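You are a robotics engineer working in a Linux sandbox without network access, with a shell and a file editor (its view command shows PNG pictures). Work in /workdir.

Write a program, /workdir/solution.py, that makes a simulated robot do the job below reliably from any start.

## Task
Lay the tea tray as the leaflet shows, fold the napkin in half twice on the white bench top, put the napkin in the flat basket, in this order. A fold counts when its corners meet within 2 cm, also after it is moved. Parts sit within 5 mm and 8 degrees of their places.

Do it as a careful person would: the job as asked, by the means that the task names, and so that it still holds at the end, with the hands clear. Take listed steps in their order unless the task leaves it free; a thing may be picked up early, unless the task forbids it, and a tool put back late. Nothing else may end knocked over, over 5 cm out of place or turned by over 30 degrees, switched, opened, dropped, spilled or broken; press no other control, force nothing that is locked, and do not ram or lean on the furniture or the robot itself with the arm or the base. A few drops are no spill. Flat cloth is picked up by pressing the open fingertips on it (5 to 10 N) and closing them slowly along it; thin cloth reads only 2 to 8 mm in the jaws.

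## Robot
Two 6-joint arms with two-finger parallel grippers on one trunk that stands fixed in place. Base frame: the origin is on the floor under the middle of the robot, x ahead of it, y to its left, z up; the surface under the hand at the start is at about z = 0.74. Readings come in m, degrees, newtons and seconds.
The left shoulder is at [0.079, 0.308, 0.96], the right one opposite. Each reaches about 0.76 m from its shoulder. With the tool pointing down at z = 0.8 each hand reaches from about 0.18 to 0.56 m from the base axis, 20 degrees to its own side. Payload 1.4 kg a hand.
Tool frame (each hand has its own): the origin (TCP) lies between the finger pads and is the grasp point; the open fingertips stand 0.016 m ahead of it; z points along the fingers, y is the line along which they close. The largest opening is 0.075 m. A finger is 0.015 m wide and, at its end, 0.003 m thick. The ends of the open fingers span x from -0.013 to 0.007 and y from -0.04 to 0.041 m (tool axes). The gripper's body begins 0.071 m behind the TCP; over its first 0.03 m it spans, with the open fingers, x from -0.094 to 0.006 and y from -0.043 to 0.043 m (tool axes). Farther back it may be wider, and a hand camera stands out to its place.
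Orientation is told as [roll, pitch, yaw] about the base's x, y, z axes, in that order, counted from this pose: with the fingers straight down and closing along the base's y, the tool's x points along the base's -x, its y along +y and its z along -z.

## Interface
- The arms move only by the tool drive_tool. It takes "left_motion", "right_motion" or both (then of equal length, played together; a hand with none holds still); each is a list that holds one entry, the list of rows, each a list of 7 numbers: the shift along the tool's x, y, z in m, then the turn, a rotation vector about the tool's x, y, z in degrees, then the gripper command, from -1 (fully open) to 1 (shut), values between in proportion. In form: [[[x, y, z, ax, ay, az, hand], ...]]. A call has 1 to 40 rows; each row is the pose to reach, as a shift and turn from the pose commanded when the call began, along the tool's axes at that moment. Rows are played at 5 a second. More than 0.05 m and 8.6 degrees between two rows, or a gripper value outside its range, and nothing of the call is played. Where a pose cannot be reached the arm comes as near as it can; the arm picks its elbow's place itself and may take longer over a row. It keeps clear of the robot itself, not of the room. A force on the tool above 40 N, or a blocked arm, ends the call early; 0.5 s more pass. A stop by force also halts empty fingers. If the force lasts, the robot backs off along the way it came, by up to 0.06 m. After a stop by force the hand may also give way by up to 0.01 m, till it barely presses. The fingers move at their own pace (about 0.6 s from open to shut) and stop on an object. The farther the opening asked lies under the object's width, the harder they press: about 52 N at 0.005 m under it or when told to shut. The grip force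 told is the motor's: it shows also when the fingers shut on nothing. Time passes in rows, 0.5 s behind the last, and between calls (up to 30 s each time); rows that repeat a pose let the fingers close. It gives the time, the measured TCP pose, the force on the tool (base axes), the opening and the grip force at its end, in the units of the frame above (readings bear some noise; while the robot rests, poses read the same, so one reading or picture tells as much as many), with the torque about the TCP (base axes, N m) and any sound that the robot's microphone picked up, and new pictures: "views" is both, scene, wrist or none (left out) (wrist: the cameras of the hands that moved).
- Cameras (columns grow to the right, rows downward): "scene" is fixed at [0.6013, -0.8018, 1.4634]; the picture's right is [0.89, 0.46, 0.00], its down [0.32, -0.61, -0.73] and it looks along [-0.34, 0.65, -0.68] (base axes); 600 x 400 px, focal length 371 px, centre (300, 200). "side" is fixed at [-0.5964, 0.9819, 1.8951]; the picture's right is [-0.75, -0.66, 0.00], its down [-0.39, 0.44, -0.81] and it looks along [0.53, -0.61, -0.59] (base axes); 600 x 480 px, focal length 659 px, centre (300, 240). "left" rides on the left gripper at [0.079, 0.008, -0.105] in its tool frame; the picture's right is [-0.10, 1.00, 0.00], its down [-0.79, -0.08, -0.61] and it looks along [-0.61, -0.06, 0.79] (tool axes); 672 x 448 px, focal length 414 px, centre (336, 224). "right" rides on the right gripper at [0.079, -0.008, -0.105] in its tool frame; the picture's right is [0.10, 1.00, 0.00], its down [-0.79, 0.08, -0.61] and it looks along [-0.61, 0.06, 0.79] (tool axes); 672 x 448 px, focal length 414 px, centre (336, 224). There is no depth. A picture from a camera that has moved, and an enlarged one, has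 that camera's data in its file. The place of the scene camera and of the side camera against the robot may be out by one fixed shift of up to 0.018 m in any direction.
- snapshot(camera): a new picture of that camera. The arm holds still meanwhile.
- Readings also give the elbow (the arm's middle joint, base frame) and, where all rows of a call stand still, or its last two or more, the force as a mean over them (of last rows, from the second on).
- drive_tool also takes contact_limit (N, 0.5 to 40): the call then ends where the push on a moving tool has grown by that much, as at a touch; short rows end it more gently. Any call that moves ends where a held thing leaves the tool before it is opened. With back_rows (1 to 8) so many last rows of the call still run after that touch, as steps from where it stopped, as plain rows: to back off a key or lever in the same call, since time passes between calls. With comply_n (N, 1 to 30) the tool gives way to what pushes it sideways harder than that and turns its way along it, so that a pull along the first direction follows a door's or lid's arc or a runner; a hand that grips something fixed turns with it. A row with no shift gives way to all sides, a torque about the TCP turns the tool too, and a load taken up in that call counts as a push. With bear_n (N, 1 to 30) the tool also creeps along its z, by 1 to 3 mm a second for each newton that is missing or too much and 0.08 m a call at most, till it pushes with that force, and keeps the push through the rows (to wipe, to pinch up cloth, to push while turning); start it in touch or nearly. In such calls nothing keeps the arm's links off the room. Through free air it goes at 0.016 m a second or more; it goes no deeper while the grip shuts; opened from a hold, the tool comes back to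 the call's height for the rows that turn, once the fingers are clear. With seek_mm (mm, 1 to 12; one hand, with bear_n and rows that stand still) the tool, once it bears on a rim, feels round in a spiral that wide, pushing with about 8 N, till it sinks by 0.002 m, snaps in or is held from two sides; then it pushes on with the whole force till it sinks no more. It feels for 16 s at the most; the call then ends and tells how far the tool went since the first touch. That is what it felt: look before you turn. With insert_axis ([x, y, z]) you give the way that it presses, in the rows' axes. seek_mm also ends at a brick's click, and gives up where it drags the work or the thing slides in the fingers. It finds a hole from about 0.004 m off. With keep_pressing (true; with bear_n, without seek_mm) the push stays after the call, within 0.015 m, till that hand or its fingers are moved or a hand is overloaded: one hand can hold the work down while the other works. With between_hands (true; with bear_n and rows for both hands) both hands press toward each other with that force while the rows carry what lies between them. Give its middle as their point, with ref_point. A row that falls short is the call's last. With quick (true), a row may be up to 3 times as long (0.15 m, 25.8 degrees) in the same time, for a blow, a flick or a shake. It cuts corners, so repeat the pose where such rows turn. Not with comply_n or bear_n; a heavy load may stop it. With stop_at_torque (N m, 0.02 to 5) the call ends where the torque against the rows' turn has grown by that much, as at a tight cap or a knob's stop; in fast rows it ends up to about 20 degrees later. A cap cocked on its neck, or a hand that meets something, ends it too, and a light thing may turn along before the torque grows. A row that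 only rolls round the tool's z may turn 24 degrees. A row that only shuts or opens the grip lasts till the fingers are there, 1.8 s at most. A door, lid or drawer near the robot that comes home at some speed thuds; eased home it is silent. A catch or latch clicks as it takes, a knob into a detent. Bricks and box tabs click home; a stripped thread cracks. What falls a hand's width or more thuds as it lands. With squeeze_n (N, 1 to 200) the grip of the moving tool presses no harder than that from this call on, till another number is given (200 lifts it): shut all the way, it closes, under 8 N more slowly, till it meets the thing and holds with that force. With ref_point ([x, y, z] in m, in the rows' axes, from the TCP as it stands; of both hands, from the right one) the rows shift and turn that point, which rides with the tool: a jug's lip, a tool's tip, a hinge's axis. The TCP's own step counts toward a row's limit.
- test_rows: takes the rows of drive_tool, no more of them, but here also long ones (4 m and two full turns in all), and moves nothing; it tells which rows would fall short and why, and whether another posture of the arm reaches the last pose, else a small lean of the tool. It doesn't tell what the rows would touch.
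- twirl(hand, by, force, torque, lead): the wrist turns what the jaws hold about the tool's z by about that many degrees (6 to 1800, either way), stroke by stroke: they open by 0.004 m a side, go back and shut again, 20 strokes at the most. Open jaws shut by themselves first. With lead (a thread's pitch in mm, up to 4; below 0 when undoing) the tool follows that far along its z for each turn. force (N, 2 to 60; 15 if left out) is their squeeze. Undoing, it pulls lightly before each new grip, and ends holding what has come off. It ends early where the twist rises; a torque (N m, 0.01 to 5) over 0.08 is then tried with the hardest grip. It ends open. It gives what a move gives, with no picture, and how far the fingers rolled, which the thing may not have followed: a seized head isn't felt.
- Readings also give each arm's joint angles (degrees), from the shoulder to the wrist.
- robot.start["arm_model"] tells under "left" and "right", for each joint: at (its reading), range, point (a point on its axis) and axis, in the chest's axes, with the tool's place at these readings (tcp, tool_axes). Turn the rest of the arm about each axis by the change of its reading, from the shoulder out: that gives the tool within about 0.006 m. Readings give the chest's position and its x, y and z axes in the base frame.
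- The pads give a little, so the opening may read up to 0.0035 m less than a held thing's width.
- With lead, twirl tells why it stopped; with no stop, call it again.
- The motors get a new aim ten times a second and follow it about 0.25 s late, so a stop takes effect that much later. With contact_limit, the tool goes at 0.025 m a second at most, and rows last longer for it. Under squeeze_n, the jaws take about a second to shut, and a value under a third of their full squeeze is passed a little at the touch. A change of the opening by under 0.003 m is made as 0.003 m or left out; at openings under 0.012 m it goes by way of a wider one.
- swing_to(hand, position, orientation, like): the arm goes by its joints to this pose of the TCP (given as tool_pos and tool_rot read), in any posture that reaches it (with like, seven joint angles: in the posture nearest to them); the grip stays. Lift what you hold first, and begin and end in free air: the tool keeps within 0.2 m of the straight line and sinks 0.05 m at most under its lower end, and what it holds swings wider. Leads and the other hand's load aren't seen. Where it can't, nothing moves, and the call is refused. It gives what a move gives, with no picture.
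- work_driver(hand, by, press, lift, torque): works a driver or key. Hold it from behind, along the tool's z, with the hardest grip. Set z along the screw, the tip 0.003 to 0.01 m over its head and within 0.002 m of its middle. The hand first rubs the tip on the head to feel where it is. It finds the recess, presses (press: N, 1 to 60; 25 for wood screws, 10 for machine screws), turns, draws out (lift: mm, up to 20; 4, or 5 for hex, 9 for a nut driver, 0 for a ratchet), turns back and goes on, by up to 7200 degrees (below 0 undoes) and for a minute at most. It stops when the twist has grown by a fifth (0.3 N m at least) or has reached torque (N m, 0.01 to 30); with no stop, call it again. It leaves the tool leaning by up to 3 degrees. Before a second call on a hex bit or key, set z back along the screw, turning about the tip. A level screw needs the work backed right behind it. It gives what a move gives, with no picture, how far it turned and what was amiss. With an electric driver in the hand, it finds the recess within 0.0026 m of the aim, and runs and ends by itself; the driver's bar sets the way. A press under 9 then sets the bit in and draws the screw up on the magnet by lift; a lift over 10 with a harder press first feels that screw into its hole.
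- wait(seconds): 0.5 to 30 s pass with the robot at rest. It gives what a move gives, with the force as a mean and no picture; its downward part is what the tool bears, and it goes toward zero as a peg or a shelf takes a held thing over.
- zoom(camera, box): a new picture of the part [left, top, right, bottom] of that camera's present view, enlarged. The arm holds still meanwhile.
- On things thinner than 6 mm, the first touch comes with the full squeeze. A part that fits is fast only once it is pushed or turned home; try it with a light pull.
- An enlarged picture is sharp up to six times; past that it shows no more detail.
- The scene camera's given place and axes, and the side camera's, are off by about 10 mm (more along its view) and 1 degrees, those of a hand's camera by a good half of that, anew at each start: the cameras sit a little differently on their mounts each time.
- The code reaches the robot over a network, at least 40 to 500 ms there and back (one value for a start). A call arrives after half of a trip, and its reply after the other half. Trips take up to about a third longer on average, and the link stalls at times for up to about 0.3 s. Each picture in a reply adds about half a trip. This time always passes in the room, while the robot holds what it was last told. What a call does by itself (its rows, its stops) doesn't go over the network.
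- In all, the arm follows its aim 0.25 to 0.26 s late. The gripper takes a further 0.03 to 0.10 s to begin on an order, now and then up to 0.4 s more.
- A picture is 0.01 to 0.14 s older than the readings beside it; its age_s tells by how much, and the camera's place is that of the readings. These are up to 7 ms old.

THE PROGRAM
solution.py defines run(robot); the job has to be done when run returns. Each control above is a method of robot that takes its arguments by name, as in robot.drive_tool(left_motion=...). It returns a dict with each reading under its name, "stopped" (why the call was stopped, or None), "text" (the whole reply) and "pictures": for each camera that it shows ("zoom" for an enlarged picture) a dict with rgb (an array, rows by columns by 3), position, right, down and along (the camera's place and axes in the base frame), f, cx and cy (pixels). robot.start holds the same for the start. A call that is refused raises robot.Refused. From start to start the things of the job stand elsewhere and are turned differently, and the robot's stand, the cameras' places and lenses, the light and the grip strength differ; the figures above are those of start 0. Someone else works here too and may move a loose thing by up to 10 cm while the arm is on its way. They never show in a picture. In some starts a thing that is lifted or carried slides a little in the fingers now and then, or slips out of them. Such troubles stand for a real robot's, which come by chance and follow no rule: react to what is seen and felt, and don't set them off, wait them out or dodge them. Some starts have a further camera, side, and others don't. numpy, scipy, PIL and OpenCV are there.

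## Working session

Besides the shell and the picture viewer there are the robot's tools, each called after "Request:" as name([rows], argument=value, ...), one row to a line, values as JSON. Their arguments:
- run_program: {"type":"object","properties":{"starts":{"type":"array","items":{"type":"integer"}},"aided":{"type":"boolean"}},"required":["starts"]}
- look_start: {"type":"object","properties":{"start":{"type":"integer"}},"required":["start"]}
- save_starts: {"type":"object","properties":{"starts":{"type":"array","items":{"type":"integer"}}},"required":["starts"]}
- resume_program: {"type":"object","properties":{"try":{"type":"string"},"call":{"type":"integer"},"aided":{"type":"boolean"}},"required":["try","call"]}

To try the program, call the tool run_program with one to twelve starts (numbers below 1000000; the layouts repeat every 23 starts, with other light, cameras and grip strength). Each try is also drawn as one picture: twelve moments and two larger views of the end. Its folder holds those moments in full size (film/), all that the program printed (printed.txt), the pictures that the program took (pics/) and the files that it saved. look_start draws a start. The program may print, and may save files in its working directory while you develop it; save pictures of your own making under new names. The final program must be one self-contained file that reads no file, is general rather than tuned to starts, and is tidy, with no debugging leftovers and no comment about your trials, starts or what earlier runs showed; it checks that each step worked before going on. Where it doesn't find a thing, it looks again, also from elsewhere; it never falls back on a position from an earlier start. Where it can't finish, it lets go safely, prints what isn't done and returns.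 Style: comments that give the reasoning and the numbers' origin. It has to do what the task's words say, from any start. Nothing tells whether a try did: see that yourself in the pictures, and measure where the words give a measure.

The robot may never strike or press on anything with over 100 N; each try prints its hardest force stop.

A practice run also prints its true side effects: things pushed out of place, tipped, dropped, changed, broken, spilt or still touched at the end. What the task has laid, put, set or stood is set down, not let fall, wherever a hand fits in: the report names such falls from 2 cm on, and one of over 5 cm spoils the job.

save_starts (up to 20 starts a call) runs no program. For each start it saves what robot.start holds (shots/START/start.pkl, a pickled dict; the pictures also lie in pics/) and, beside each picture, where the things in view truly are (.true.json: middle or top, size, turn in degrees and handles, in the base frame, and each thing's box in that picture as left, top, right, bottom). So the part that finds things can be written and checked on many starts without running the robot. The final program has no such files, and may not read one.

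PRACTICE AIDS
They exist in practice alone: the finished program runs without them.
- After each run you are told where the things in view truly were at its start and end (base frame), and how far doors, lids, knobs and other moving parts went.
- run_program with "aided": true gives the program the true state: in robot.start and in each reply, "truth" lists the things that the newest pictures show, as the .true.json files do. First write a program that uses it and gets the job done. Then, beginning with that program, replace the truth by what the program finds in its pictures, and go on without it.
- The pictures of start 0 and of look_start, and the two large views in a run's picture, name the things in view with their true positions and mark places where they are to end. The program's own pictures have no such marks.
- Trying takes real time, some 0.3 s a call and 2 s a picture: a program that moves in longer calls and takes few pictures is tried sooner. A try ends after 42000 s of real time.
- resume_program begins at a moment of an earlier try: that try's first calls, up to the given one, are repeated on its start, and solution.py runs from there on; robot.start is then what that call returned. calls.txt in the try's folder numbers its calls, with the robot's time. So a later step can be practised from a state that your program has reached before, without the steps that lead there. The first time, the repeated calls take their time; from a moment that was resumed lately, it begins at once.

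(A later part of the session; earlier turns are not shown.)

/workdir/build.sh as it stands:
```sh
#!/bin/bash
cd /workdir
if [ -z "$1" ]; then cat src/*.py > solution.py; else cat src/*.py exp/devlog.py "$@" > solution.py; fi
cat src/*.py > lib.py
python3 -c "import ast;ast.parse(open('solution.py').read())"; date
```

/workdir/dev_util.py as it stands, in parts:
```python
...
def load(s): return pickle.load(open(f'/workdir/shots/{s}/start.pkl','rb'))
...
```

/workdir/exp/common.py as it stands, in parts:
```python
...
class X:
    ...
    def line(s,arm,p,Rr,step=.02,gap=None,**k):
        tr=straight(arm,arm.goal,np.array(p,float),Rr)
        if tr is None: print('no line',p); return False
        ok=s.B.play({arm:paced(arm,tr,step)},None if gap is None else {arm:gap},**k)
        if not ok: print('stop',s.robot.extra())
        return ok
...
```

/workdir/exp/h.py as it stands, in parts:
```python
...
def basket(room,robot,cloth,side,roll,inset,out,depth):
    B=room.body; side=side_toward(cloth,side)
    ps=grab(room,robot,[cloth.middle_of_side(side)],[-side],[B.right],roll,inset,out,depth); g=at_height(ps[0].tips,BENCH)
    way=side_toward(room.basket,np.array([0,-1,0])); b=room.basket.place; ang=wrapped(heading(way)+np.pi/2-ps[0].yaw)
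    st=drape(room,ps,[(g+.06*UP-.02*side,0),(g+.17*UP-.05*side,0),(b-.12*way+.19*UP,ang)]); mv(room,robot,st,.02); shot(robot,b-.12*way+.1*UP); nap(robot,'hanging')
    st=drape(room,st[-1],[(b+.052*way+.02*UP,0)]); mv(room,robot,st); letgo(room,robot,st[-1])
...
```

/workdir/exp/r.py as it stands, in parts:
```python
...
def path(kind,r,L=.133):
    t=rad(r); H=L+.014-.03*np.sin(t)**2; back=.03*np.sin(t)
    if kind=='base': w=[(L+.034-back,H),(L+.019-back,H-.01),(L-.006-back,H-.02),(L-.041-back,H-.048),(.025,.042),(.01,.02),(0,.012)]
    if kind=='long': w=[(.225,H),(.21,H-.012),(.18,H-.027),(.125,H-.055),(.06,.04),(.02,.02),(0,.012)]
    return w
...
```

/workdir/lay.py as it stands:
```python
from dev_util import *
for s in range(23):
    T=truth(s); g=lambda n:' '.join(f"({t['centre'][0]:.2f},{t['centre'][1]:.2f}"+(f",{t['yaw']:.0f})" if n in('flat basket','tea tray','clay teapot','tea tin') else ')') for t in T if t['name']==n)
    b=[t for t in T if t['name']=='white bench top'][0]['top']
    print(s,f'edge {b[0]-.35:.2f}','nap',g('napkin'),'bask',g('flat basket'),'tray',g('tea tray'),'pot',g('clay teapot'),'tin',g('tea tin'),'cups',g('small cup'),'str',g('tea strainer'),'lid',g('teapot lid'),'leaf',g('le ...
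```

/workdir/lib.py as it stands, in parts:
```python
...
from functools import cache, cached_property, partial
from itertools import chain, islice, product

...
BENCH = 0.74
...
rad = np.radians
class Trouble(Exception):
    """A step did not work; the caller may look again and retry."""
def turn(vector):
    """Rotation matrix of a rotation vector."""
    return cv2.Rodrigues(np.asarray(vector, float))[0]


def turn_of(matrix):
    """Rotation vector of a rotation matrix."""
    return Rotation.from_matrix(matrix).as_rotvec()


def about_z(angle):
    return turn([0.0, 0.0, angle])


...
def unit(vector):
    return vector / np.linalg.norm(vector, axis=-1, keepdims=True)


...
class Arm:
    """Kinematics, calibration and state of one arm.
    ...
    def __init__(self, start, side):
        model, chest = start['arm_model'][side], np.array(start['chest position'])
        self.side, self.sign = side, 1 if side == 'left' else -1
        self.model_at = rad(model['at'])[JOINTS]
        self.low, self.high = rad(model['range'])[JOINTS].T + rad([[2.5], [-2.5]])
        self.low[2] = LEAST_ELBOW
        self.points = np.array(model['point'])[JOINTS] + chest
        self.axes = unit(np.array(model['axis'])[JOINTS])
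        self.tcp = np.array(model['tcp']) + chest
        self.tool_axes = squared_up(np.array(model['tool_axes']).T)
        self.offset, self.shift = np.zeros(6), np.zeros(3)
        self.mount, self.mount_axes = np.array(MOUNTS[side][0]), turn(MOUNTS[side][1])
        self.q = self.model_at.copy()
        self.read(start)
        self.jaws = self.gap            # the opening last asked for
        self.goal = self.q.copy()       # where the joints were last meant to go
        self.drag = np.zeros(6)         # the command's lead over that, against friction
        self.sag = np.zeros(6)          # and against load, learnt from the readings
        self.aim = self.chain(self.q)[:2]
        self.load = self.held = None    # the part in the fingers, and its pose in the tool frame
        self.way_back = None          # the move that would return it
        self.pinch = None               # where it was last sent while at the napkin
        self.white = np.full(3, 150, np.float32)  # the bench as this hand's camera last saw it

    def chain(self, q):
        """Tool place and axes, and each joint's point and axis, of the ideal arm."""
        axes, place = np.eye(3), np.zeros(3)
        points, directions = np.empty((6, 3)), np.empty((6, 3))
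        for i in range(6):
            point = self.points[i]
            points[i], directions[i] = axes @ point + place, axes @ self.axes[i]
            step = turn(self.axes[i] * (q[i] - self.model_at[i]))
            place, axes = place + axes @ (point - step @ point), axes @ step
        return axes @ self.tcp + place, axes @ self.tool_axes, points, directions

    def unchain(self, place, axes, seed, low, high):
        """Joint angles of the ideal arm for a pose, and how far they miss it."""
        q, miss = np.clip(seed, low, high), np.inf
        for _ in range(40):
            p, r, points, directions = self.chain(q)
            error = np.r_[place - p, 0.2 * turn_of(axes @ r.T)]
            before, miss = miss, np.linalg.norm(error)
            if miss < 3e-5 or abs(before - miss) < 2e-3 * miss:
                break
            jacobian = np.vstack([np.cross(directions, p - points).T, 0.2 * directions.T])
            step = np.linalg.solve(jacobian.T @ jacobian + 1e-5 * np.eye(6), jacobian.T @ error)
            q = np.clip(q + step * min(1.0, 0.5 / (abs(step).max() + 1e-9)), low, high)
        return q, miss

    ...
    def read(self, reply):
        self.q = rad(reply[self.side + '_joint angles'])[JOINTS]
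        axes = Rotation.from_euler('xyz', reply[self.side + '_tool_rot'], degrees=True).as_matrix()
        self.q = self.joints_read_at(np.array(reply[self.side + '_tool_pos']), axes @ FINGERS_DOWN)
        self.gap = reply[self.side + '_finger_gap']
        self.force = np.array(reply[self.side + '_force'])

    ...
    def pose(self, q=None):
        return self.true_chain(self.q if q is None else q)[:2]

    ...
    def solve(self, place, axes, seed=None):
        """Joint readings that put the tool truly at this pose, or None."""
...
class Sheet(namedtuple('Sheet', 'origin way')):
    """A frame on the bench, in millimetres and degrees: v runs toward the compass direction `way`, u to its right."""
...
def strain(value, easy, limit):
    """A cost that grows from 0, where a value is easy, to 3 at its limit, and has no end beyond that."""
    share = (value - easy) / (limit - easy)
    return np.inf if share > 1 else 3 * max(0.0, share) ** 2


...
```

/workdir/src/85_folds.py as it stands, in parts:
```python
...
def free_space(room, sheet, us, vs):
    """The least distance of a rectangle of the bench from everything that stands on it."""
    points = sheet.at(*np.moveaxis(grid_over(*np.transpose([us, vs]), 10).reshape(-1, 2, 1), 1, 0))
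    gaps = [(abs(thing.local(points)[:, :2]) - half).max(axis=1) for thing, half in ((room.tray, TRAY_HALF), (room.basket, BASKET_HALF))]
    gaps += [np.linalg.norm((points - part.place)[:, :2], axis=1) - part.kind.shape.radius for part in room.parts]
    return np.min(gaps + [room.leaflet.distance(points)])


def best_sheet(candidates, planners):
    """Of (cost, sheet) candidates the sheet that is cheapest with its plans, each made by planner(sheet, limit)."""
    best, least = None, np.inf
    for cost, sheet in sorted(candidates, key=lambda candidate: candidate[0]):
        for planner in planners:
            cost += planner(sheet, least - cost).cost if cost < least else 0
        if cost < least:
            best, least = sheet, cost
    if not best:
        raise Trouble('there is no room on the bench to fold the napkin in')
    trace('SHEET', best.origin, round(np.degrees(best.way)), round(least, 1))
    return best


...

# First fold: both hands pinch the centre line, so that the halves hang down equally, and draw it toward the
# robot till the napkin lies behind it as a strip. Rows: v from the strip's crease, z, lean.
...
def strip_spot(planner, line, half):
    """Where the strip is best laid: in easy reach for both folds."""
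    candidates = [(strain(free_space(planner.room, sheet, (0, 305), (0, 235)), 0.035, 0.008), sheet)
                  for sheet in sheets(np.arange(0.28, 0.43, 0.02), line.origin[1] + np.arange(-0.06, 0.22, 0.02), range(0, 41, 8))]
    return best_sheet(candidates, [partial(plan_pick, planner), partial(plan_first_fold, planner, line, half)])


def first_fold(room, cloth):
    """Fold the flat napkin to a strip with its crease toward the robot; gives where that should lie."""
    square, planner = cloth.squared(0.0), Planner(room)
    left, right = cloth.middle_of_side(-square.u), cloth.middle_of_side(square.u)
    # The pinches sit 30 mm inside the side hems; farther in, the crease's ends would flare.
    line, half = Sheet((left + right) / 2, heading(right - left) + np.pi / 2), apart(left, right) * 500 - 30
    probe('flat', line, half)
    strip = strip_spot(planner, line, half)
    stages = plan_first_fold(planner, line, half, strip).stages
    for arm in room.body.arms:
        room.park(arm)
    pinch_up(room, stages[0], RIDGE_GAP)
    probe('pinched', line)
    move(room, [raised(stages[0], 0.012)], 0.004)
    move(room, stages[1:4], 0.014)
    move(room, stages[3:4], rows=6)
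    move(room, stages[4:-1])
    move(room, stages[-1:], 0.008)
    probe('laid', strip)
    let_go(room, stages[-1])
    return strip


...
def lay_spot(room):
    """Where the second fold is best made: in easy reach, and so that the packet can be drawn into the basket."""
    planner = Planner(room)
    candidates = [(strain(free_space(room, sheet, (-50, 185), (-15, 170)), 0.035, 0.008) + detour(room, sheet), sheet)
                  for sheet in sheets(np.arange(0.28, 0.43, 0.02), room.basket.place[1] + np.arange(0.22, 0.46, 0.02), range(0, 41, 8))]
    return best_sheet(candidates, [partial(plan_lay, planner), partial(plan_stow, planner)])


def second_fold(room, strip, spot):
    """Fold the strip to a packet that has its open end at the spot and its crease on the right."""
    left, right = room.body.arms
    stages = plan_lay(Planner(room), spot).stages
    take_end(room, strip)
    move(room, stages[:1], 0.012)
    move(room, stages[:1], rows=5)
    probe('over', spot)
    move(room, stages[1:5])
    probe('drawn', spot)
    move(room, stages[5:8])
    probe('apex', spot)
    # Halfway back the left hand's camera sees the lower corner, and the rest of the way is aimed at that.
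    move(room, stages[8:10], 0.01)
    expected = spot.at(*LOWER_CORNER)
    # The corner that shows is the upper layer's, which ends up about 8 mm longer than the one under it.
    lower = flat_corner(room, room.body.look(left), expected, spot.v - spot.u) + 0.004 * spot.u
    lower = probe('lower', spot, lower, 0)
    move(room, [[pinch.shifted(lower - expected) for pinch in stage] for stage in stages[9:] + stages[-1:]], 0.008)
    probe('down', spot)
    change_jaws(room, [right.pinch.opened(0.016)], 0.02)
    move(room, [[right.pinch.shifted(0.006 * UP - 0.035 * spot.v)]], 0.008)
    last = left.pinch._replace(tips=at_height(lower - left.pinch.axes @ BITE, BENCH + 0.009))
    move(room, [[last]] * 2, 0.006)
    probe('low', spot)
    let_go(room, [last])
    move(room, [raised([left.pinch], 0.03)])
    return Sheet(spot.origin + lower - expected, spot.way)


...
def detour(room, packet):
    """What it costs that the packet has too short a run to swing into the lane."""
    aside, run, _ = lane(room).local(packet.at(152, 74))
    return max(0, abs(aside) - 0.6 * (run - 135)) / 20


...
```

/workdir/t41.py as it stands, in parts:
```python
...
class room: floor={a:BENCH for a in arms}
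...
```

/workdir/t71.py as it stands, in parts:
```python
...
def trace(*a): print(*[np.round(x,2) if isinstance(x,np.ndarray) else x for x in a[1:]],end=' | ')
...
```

```bash
cd /workdir && python3 lay.py
```

```text
0 edge 0.18 nap (0.38,-0.15) bask (0.28,-0.45,-91) tray (0.31,0.22,-93) pot (0.52,0.07,4) tin (0.43,0.40,87) cups (0.58,0.26) (0.44,-0.38) (0.61,-0.47) str (0.56,-0.35) lid (0.44,-0.49) leaf (0.74,-0.14)
1 edge 0.23 nap (0.43,-0.05) bask (0.34,-0.38,-94) tray (0.34,0.30,-93) pot (0.59,0.21,25) tin (0.51,0.38,99) cups (0.63,0.38) (0.63,-0.23) (0.55,-0.38) str (0.59,-0.47) lid (0.52,-0.26) leaf 
2 edge 0.23 nap (0.45,0.05) bask (0.35,-0.28,-99) tray (0.37,0.39,-87) pot (0.58,0.32,0) tin (0.76,0.35,-31) cups (0.65,0.53) (0.68,-0.34) (0.64,-0.24) str (0.55,-0.17) lid (0.55,-0.35) leaf 
3 edge 0.18 nap (0.38,-0.05) bask (0.35,-0.37,13) tray (0.31,0.28,-87) pot (0.52,0.17,-8) tin (0.48,0.43,-46) cups (0.51,0.33) (0.60,-0.55) (0.59,-0.18) str (0.60,-0.00) lid (0.54,-0.46) leaf 
4 edge 0.18 nap (0.33,-0.09) bask (0.29,-0.39,-91) tray (0.31,0.24,-96) pot (0.56,0.14,1) tin (0.50,0.36,23) cups (0.71,0.19) (0.55,-0.42) (0.61,-0.18) str (0.61,-0.34) lid (0.45,-0.33) leaf 
5 edge 0.23 nap (0.43,-0.05) bask (0.35,-0.35,-102) tray (0.36,0.26,-90) pot (0.58,0.17,-7) tin (0.54,0.40,117) cups (0.67,0.32) (0.63,-0.22) (0.56,-0.44) str (0.52,-0.24) lid (0.67,-0.52) leaf 
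6 edge 0.18 nap (0.36,0.10) bask (0.35,-0.20,-102) tray (0.32,0.47,88) pot (0.54,0.41,-46) tin (0.48,0.54,74) cups (0.60,0.26) (0.62,-0.14) (0.46,-0.38) str (0.55,-0.41) lid (0.59,0.01) leaf (0.76,0.16)
7 edge 0.18 nap (0.35,-0.15) bask (0.29,-0.42,-90) tray (0.28,0.22,-83) pot (0.58,0.09,3) tin (0.55,0.27,26) cups (0.46,0.21) (0.45,-0.65) (0.61,-0.32) str (0.56,-0.52) lid (0.54,-0.43) leaf 
8 edge 0.18 nap (0.38,-0.00) bask (0.30,-0.32,-93) tray (0.32,0.42,-77) pot (0.54,0.25,10) tin (0.62,0.45,-54) cups (0.30,0.23) (0.51,-0.21) (0.51,-0.43) str (0.60,-0.33) lid (0.50,-0.30) leaf 
9 edge 0.18 nap (0.38,-0.15) bask (0.31,-0.43,-92) tray (0.35,0.13,-180) pot (0.57,0.18,82) tin (0.48,0.33,-168) cups (0.58,0.00) (0.54,-0.55) (0.57,-0.63) str (0.59,-0.14) lid (0.60,-0.31) leaf 
10 edge 0.18 nap (0.38,-0.00) bask (0.29,-0.31,-86) tray (0.30,0.35,-91) pot (0.53,0.23,-14) tin (0.71,0.34,104) cups (0.48,0.46) (0.55,-0.20) (0.66,-0.27) str (0.46,-0.19) lid (0.57,-0.46) leaf 
11 edge 0.18 nap (0.38,-0.00) bask (0.28,-0.29,-91) tray (0.37,0.49,86) pot (0.55,0.25,-9) tin (0.59,0.38,-148) cups (0.62,0.48) (0.70,-0.27) (0.55,-0.36) str (0.55,-0.45) lid (0.46,-0.28) leaf 
12 edge 0.18 nap (0.37,-0.11) bask (0.29,-0.39,-85) tray (0.36,0.24,-81) pot (0.57,0.17,180) tin (0.60,0.43,-125) cups (0.55,0.33) (0.58,-0.35) (0.66,-0.44) str (0.52,-0.47) lid (0.56,-0.26) leaf 
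13 edge 0.18 nap (0.37,-0.01) bask (0.29,-0.30,-89) tray (0.28,0.33,-90) pot (0.50,0.22,4) tin (0.53,0.44,-97) cups (0.55,0.37) (0.69,-0.43) (0.52,-0.35) str (0.57,-0.15) lid (0.46,-0.49) leaf 
14 edge 0.18 nap (0.36,-0.05) bask (0.33,-0.33,-83) tray (0.33,0.25,-98) pot (0.53,0.19,-96) tin (0.61,0.33,-168) cups (0.39,0.49) (0.51,-0.36) (0.46,-0.53) str (0.67,-0.36) lid (0.58,-0.12) leaf 
15 edge 0.23 nap (0.48,0.04) bask (0.35,-0.22,-84) tray (0.35,0.37,-93) pot (0.55,0.28,-7) tin (0.65,0.47,126) cups (0.35,0.56) (0.55,-0.23) (0.61,-0.38) str (0.50,-0.41) lid (0.67,-0.18) leaf 
16 edge 0.18 nap (0.38,-0.05) bask (0.29,-0.36,-91) tray (0.30,0.24,-93) pot (0.50,0.23,-14) tin (0.49,0.48,78) cups (0.47,0.40) (0.51,-0.26) (0.58,-0.18) str (0.47,-0.39) lid (0.58,-0.35) leaf (0.77,-0.05)
17 edge 0.23 nap (0.39,-0.15) bask (0.36,-0.46,-91) tray (0.34,0.16,-89) pot (0.54,0.09,-6) tin (0.57,0.23,167) cups (0.62,0.36) (0.56,-0.38) (0.58,-0.54) str (0.63,-0.14) lid (0.71,-0.37) leaf 
18 edge 0.23 nap (0.42,-0.16) bask (0.38,-0.43,-98) tray (0.35,0.15,-85) pot (0.59,0.19,-22) tin (0.36,0.34,1) cups (0.66,0.34) (0.58,-0.38) (0.68,-0.41) str (0.57,-0.48) lid (0.72,-0.57) leaf 
19 edge 0.23 nap (0.45,-0.06) bask (0.34,-0.34,-84) tray (0.36,0.28,-90) pot (0.56,0.19,3) tin (0.76,0.27,-118) cups (0.49,0.48) (0.54,-0.30) (0.53,-0.40) str (0.71,-0.32) lid (0.74,-0.41) leaf 
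20 edge 0.18 nap (0.46,-0.14) bask (0.32,-0.44,-91) tray (0.32,0.15,-95) pot (0.53,0.16,176) tin (0.44,0.32,-13) cups (0.61,0.33) (0.58,-0.32) (0.48,-0.53) str (0.48,-0.41) lid (0.58,-0.59) leaf 
21 edge 0.23 nap (0.41,-0.05) bask (0.37,-0.32,-92) tray (0.37,0.24,-90) pot (0.57,0.18,1) tin (0.38,0.45,-75) cups (0.55,0.37) (0.63,-0.20) (0.59,-0.47) str (0.58,-0.32) lid (0.37,-0.52) leaf (0.75,0.06)
22 edge 0.18 nap (0.41,-0.11) bask (0.29,-0.40,-84) tray (0.31,0.20,-90) pot (0.56,0.14,9) tin (0.47,0.29,65) cups (0.67,0.26) (0.66,-0.37) (0.53,-0.43) str (0.58,-0.28) lid (0.64,-0.53) leaf 
```

```bash
cd /workdir && python3 -m cProfile -s tottime t71.py 0 | head -30
```

```text
0 [ 0.28 -0.01  0.74] 16 13.5 | pick 1.6 f1 11.9 261s [ 0.3  -0.01  0.74] 16 17.6 | lay 14.2 stow 2.0 detour 0.8 [125. 317.] 203s
         245191991 function calls (245175340 primitive calls) in 465.421 seconds

   Ordered by: internal time

   ncalls  tottime  percall  cumtime  percall filename:lineno(function)
   968852   82.229    0.000  151.945    0.000 lib.py:125(chain)
  6216256   58.025    0.000   58.025    0.000 {Rodrigues}
   760080   30.406    0.000  103.053    0.000 lib.py:30(turn_of)
    47017   27.516    0.001  371.242    0.008 lib.py:136(unchain)
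   760080   21.624    0.000   43.927    0.000 numeric.py:2373(isclose)
   999291   17.734    0.000   24.241    0.000 _index_tricks_impl.py:344(__getitem__)
   846307   17.136    0.000   60.160    0.000 numeric.py:1556(cross)
  5080434   15.140    0.000   23.330    0.000 numeric.py:1420(normalize_axis_tuple)
  4654619   11.809    0.000   11.809    0.000 {method 'reduce' of 'numpy.ufunc' objects}
  2540217   10.778    0.000   38.927    0.000 numeric.py:1482(moveaxis)
   727641    9.262    0.000   21.231    0.000 _linalg.py:382(solve)
  2456575    8.566    0.000   11.458    0.000 _twodim_base_impl.py:176(eye)
  6216256    8.342    0.000   68.878    0.000 lib.py:25(turn)
  3040320    7.284    0.000   19.823    0.000 fromnumeric.py:89(_wrapreduction_any_all)
   760080    5.241    0.000   10.461    0.000 _linalg.py:2380(det)
   916201    4.880    0.000    9.109    0.000 _linalg.py:2623(norm)
 15883775    4.321    0.000    4.563    0.000 {built-in method builtins.isinstance}
   935311    4.279    0.000    8.608    0.000 shape_base.py:220(vstack)
  1487723    3.750    0.000    7.636    0.000 _linalg.py:207(_commonType)
 11139052    3.556    0.000    3.556    0.000 {built-in method numpy.asarray}
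    59324    3.408    0.000   41.007    0.001 lib.py:1077(arm_balls)
18340716/18339399    3.145    0.000    3.145    0.000 {built-in method builtins.len}
  1520160    3.080    0.000    6.716    0.000 {method 'all' of 'numpy.generic' objects}
  3526097    2.960    0.000    2.960    0.000 {built-in method builtins.abs}
```

```bash
cd /workdir && python3 - <<'E'
import re
p='src/10_geometry.py'; s=open(p).read()
s=s.replace("    return Rotation.from_matrix(matrix).as_rotvec()","    return cv2.Rodrigues(np.asarray(matrix, float))[0].ravel()")
s=s.replace('''def about_z(angle):''','''def cross(a, b):
    """The cross product; numpy's own is slow on short vectors."""
    return a[..., [1, 2, 0]] * b[..., [2, 0, 1]] - a[..., [2, 0, 1]] * b[..., [1, 2, 0]]


def about_z(angle):''')
s=s.replace("from itertools import chain, islice, product","from itertools import accumulate, chain, islice, product")
open(p,'w').write(s)
p='src/20_arm.py'; s=open(p).read()
s=s.replace('''        self.tcp = np.array(model['tcp']) + chest
''','''        self.twists = np.zeros((6, 4, 4))
        self.twists[:, :3] = np.dstack([cross(np.eye(3), self.axes[:, None]), cross(self.points, self.axes)])
        self.tcp = np.array(model['tcp']) + chest
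''')
old=s[s.index("        axes, place = np.eye(3), np.zeros(3)\n"):s.index("    def unchain")]
new='''        angles = (q - self.model_at)[:, None, None]
        steps = np.eye(4) + np.sin(angles) * self.twists + (1 - np.cos(angles)) * (self.twists @ self.twists)
        frames = np.array(list(accumulate(steps, np.dot)))
        axes, places = frames[:, :3, :3], frames[:, :3, 3]
        return (axes[5] @ self.tcp + places[5], axes[5] @ self.tool_axes,
                (axes @ self.points[:, :, None])[:, :, 0] + places, (axes @ self.axes[:, :, None])[:, :, 0])

'''
s=s.replace(old,new)
s=s.replace("error = np.r_[place - p, 0.2 * turn_of(axes @ r.T)]","error = np.concatenate([place - p, 0.2 * turn_of(axes @ r.T)])")
s=s.replace("jacobian = np.vstack([np.cross(directions, p - points).T, 0.2 * directions.T])","jacobian = np.concatenate([cross(directions, p - points).T, 0.2 * directions.T])")
open(p,'w').write(s)
E
cp lib.py /tmp/lib_old.py; grep -n "np.cross" src/*.py | wc -l; sed -i 's/np\.cross(/cross(/g' src/*.py; grep -n "cross(" src/*.py; ./build.sh
cat > /tmp/cmp.py <<'E'
import sys,time; sys.path[:0]=['/workdir','/tmp']
from dev_util import load
import numpy as np, lib, lib_old
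st=load(0)
for side in('left','right'):
    a,b=lib.Arm(st,side),lib_old.Arm(st,side)
    q=a.q+np.random.randn(6)*.3
    print([float(abs(x-y).max()) for x,y in zip(a.chain(q),b.chain(q))])
    p,R=a.pose(q)
    for m in(a,b):
        t=time.time(); [m.solve(p,R) for _ in range(100)]; print((time.time()-t)*10,'ms',m.solve(p,R))
for ang in (1e-7,1e-6,1e-5,1e-4,1e-3,3.1,np.pi):
    v=lib.unit(np.random.randn(3))*ang; print(ang,np.linalg.norm(lib.turn_of(lib.turn(v))-v))
E
python3 /tmp/cmp.py
```

```text
10
src/10_geometry.py:35:def cross(a, b):
src/20_arm.py:37:        self.twists[:, :3] = np.dstack([cross(np.eye(3), self.axes[:, None]), cross(self.points, self.axes)])
src/20_arm.py:72:            jacobian = np.concatenate([cross(directions, p - points).T, 0.2 * directions.T])
src/20_arm.py:125:        return -cross(directions, place + FINGERTIP * axes[:, 2] - points)[:, 2] / STIFFNESS
src/30_view.py:115:def across(pixels, normals, reach):
src/35_calibrate.py:57:        steps, places = across(pixels, normals, reach)
src/35_calibrate.py:202:        way = cross(UP, outward)
src/35_calibrate.py:206:        steps, places = across(pixels, normals, reach + 2)
src/40_shapes.py:11:        sideways = unit(cross([0.6, 0.8, 0.0], axis))
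src/40_shapes.py:12:        self.axes = np.array([sideways, cross(axis, sideways), axis]).T
src/40_shapes.py:80:            found.append((out * radius + height * UP, cross(UP, out), out))
src/45_parts.py:88:        steps, places = across(pixels, normals, max(reach * scale, 1.5) + 1.5)
src/50_room.py:33:    motor = joints[5] + 0.065 * unit(cross(cross(axes[:, 2], joints[4] - joints[5]), axes[:, 2])) + 0.03 * -axes[:, 2]
src/50_room.py:194:            place, axes = at_height(place, min(p[2], far[2])), turn(cross(axes @ arm.held[1][:, 2], UP)) @ axes
src/70_tray.py:231:    lean = cross(axes @ arm.held[1][:, 2], UP)
src/80_napkin.py:60:        near = self.outline[abs((self.outline - point) @ cross(UP, outward)) < 0.007]
src/80_napkin.py:68:        along = cross(UP, outward)
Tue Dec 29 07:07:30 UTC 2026Traceback (most recent call last):
  File "/tmp/cmp.py", line 3, in <module>
    import numpy as np, lib, lib_old
  File "/workdir/lib.py", line 805, in <module>
    [Lathe(millimetres([(30.8, 0), (32.9, 6.5), (42.6, 19), (44.8, 25.2), (44.3, 42.6), (39, 50.7), (28.9, 59.3),
     ~~~~~^^^^^^^^^^^^^^^^^^^^^^^^^^^^^^^^^^^^^^^^^^^^^^^^^^^^^^^^^^^^^^^^^^^^^^^^^^^^^^^^^^^^^^^^^^^^^^^^^^^^^^^
                        (29.3, 66)])),
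                        ^^^^^^^^^^^^^
  File "/workdir/lib.py", line 703, in __init__
    sideways = unit(cross([0.6, 0.8, 0.0], axis))
                    ~~~~~^^^^^^^^^^^^^^^^^^^^^^^
  File "/workdir/lib.py", line 37, in cross
    return a[..., [1, 2, 0]] * b[..., [2, 0, 1]] - a[..., [2, 0, 1]] * b[..., [1, 2, 0]]
           ~^^^^^^^^^^^^^^^^
TypeError: list indices must be integers or slices, not tuple
```

```bash
cd /workdir && sed -i 's/cross(\[0.6, 0.8, 0.0\], axis)/cross(np.array([0.6, 0.8, 0.0]), axis)/' src/40_shapes.py && sed -n 5,14p src/40_shapes.py && ./build.sh && python3 /tmp/cmp.py
```

```text
    def __init__(self, corners, origin=(0, 0, 0), axis=UP):
        corners = np.array(corners, float)
        self.corners = np.vstack([[0, corners[0, 1]], corners, [0, corners[-1, 1]]])
        self.normals = unit(np.diff(self.corners, axis=0))[:, ::-1] * [1, -1]
        self.origin, axis = np.array(origin, float), unit(np.array(axis, float))
        sideways = unit(cross(np.array([0.6, 0.8, 0.0]), axis))
        self.axes = np.array([sideways, cross(axis, sideways), axis]).T

    def at(self, radius, height, angles):
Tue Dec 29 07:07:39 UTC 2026
[2.220446049250313e-16, 5.551115123125783e-17, 2.220446049250313e-16, 1.1102230246251565e-16]
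1.1393237113952637 ms [-0.34886984  0.50174823  1.79391503  1.35209367  1.4426994  -0.22910797]
2.2440099716186523 ms [-0.34886984  0.50174823  1.79391503  1.35209367  1.4426994  -0.22910797]
[1.942890293094024e-16, 1.1102230246251565e-16, 2.220446049250313e-16, 3.3306690738754696e-16]
0.5440425872802734 ms [0.97340707 0.1930096  1.41535623 1.11577772 1.49104014 0.04860813]
1.70241117477417 ms [0.97340707 0.1930096  1.41535623 1.11577772 1.49104014 0.04860813]
1e-07 1e-07
1e-06 1e-06
1e-05 1e-05
0.0001 2.622068889629339e-13
0.001 7.831353591273315e-15
3.1 1.5499047441421753e-14
3.141592653589793 1.4901160997089197e-08
```

```bash
cd /workdir && python3 - <<'E'
p='src/85_folds.py'; s=open(p).read()
old=s[s.index("def best_sheet"):s.index("# First fold: both")]
new='''def best_sheet(ys, price, planners):
    """The sheet that is cheapest with its price and its plans, each made by planner(sheet, limit).

    Every second place and turn is tried first, and then those round the best, or all if none will do.
    """
    xs, ways = np.arange(0.26, 0.43, 0.02), rad(np.arange(0, 41, 8))
    best, best_index, least = None, None, np.inf
    for index in sorted(map(np.array, product(*(range(len(values)) for values in (xs, ys, ways)))), key=lambda index: (index % 2 == 0).any()):
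        if best and (index % 2 == 0).any() and abs(index - best_index).max() > 1:
            continue
        sheet = Sheet(np.array([xs[index[0]], ys[index[1]], BENCH]), ways[index[2]])
        cost = price(sheet)
        for planner in planners:
            cost += planner(sheet, least - cost).cost if cost < least else 0
        if cost < least:
            best, best_index, least = sheet, index, cost
    if not best:
        raise Trouble('there is no room on the bench to fold the napkin in')
    trace('SHEET', best.origin, round(np.degrees(best.way)), round(least, 1))
    return best


'''
s=s.replace(old,new)
old=s[s.index("    candidates = [(strain(free_space(planner.room"):s.index("def first_fold")]
new='''    return best_sheet(line.origin[1] + np.arange(-0.06, 0.22, 0.02),
                      lambda sheet: strain(free_space(planner.room, sheet, (0, 305), (0, 235)), 0.035, 0.008),
                      [partial(plan_pick, planner), partial(plan_first_fold, planner, line, half)])


'''
s=s.replace(old,new)
old=s[s.index("    candidates = [(strain(free_space(room"):s.index("def second_fold")]
new='''    return best_sheet(room.basket.place[1] + np.arange(0.22, 0.46, 0.02),
                      lambda sheet: strain(free_space(room, sheet, (-50, 185), (-15, 170)), 0.035, 0.008) + detour(room, sheet),
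                      [partial(plan_stow, planner), partial(plan_lay, planner)])


'''
s=s.replace(old,new)
open(p,'w').write(s)
E
./build.sh; (timeout 550 python3 t71.py 0,1,2,3,4,5,6,7,8,9,10 > /tmp/o1 2>&1 & timeout 550 python3 t71.py 11,12,13,14,15,16,17,18,19,20,21,22 >/tmp/o2 2>&1; wait); cat /tmp/o1 /tmp/o2
```

```text
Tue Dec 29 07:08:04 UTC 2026
0 [ 0.28 -0.01  0.74] 16 13.5 | pick 1.6 f1 11.9 23s [ 0.3  -0.01  0.74] 16 17.6 | lay 14.2 stow 2.0 detour 0.8 [125. 317.] 12s
1 [0.28 0.07 0.74] 0 10.7 | pick 3.0 f1 7.7 11s [ 0.3  -0.02  0.74] 40 9.3 | lay 5.1 stow 4.2 detour 0.0 [ 95. 298.] 10s
2 [0.28 0.13 0.74] 8 13.9 | pick 2.1 f1 9.0 10s [0.32 0.06 0.74] 24 7.2 | lay 5.2 stow 2.0 detour 0.0 [ 58. 243.] 8s
3 [0.28 0.05 0.74] 16 13.3 | pick 3.0 f1 10.3 11s [0.3  0.05 0.74] 16 13.6 | lay 9.2 stow 2.0 detour 2.3 [128. 273.] 10s
4 [0.28 0.04 0.74] 0 14.1 | pick 2.9 f1 11.0 12s [0.32 0.01 0.74] 16 16.0 | lay 10.5 stow 2.0 detour 2.7 [138. 277.] 9s
5 [0.3  0.07 0.74] 0 18.7 | pick 6.0 f1 10.0 6s [ 0.3  -0.07  0.74] 40 11.6 | lay 8.9 stow 2.6 detour 0.0 [ 56. 228.] 8s
6 [0.3  0.16 0.74] 24 21.1 | pick 0.2 f1 18.1 12s [0.32 0.1  0.74] 24 4.4 | lay 1.4 stow 2.6 detour 0.5 [ 53. 207.] 7s
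7 [0.28 0.01 0.74] 8 12.9 | pick 2.4 f1 10.5 14s [0.32 0.02 0.74] 16 15.2 | lay 10.0 stow 2.0 detour 1.7 [142. 314.] 14s
8 [0.28 0.1  0.74] 0 9.1 | pick 3.7 f1 5.1 13s [0.32 0.1  0.74] 24 3.6 | lay 0.3 stow 2.2 detour 1.2 [134. 319.] 6s
9 [ 0.3  -0.03  0.74] 8 31.0 | pick 9.3 f1 20.1 11s [ 0.32 -0.1   0.74] 16 28.6 | lay 23.2 stow 2.0 detour 3.5 [119. 219.] 17s
10 [0.28 0.12 0.74] 0 7.7 | pick 2.0 f1 5.5 11s [0.32 0.07 0.74] 16 7.7 | lay 0.9 stow 2.0 detour 4.8 [160. 244.] 6s
11 [0.28 0.12 0.74] 8 9.2 | pick 1.2 f1 6.9 13s [0.32 0.11 0.74] 24 10.0 | lay 4.5 stow 2.2 detour 3.3 [161. 294.] 8s
12 [0.3  0.03 0.74] 0 14.8 | pick 3.2 f1 10.6 13s [ 0.32 -0.05  0.74] 32 18.9 | lay 10.4 stow 2.0 detour 6.5 [190. 235.] 13s
13 [0.28 0.13 0.74] 8 10.4 | pick 2.6 f1 7.7 16s [0.32 0.08 0.74] 24 9.2 | lay 3.2 stow 2.0 detour 4.0 [160. 268.] 5s
14 [0.32 0.01 0.74] 32 22.5 | pick 2.1 f1 20.3 11s [0.32 0.03 0.74] 8 18.6 | lay 12.3 stow 2.0 detour 3.6 [116. 207.] 7s
15 [0.36 0.09 0.74] 24 30.9 | pick 1.5 f1 27.2 5s [0.32 0.1  0.74] 24 12.8 | lay 6.8 stow 2.0 detour 4.1 [120. 200.] 6s
16 [0.3  0.01 0.74] 24 14.8 | pick 0.9 f1 13.8 21s [0.3  0.02 0.74] 8 13.5 | lay 9.5 stow 2.0 detour 2.0 [103. 242.] 8s
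17 [ 0.3  -0.04  0.74] 8 21.3 | pick 3.0 f1 17.6 11s [ 0.32 -0.1   0.74] 24 19.7 | lay 16.8 stow 2.0 detour 0.8 [ 86. 253.] 15s
18 [ 0.34 -0.04  0.74] 16 31.3 | pick 5.7 f1 23.2 9s [ 0.32 -0.11  0.74] 24 18.7 | lay 16.7 stow 2.0 detour 0.0 [ 39. 219.] 11s
19 [0.3  0.08 0.74] 0 12.7 | pick 2.0 f1 8.1 11s [ 0.3  -0.02  0.74] 32 12.0 | lay 6.3 stow 2.0 detour 3.7 [125. 218.] 6s
20 [ 0.3  -0.04  0.74] 16 23.3 | pick 4.4 f1 17.8 11s [ 0.32 -0.12  0.74] 32 23.2 | lay 15.8 stow 2.2 detour 4.0 [139. 233.] 14s
21 [0.36 0.04 0.74] 24 37.2 | pick 3.9 f1 30.5 3s [ 0.3  -0.02  0.74] 16 16.9 | lay 13.8 stow 2.0 detour 0.8 [ 41. 176.] 9s
22 [0.28 0.01 0.74] 8 17.4 | pick 4.7 f1 10.6 12s [ 0.3  -0.02  0.74] 16 21.3 | lay 13.8 stow 2.0 detour 4.1 [146. 240.] 9s
```

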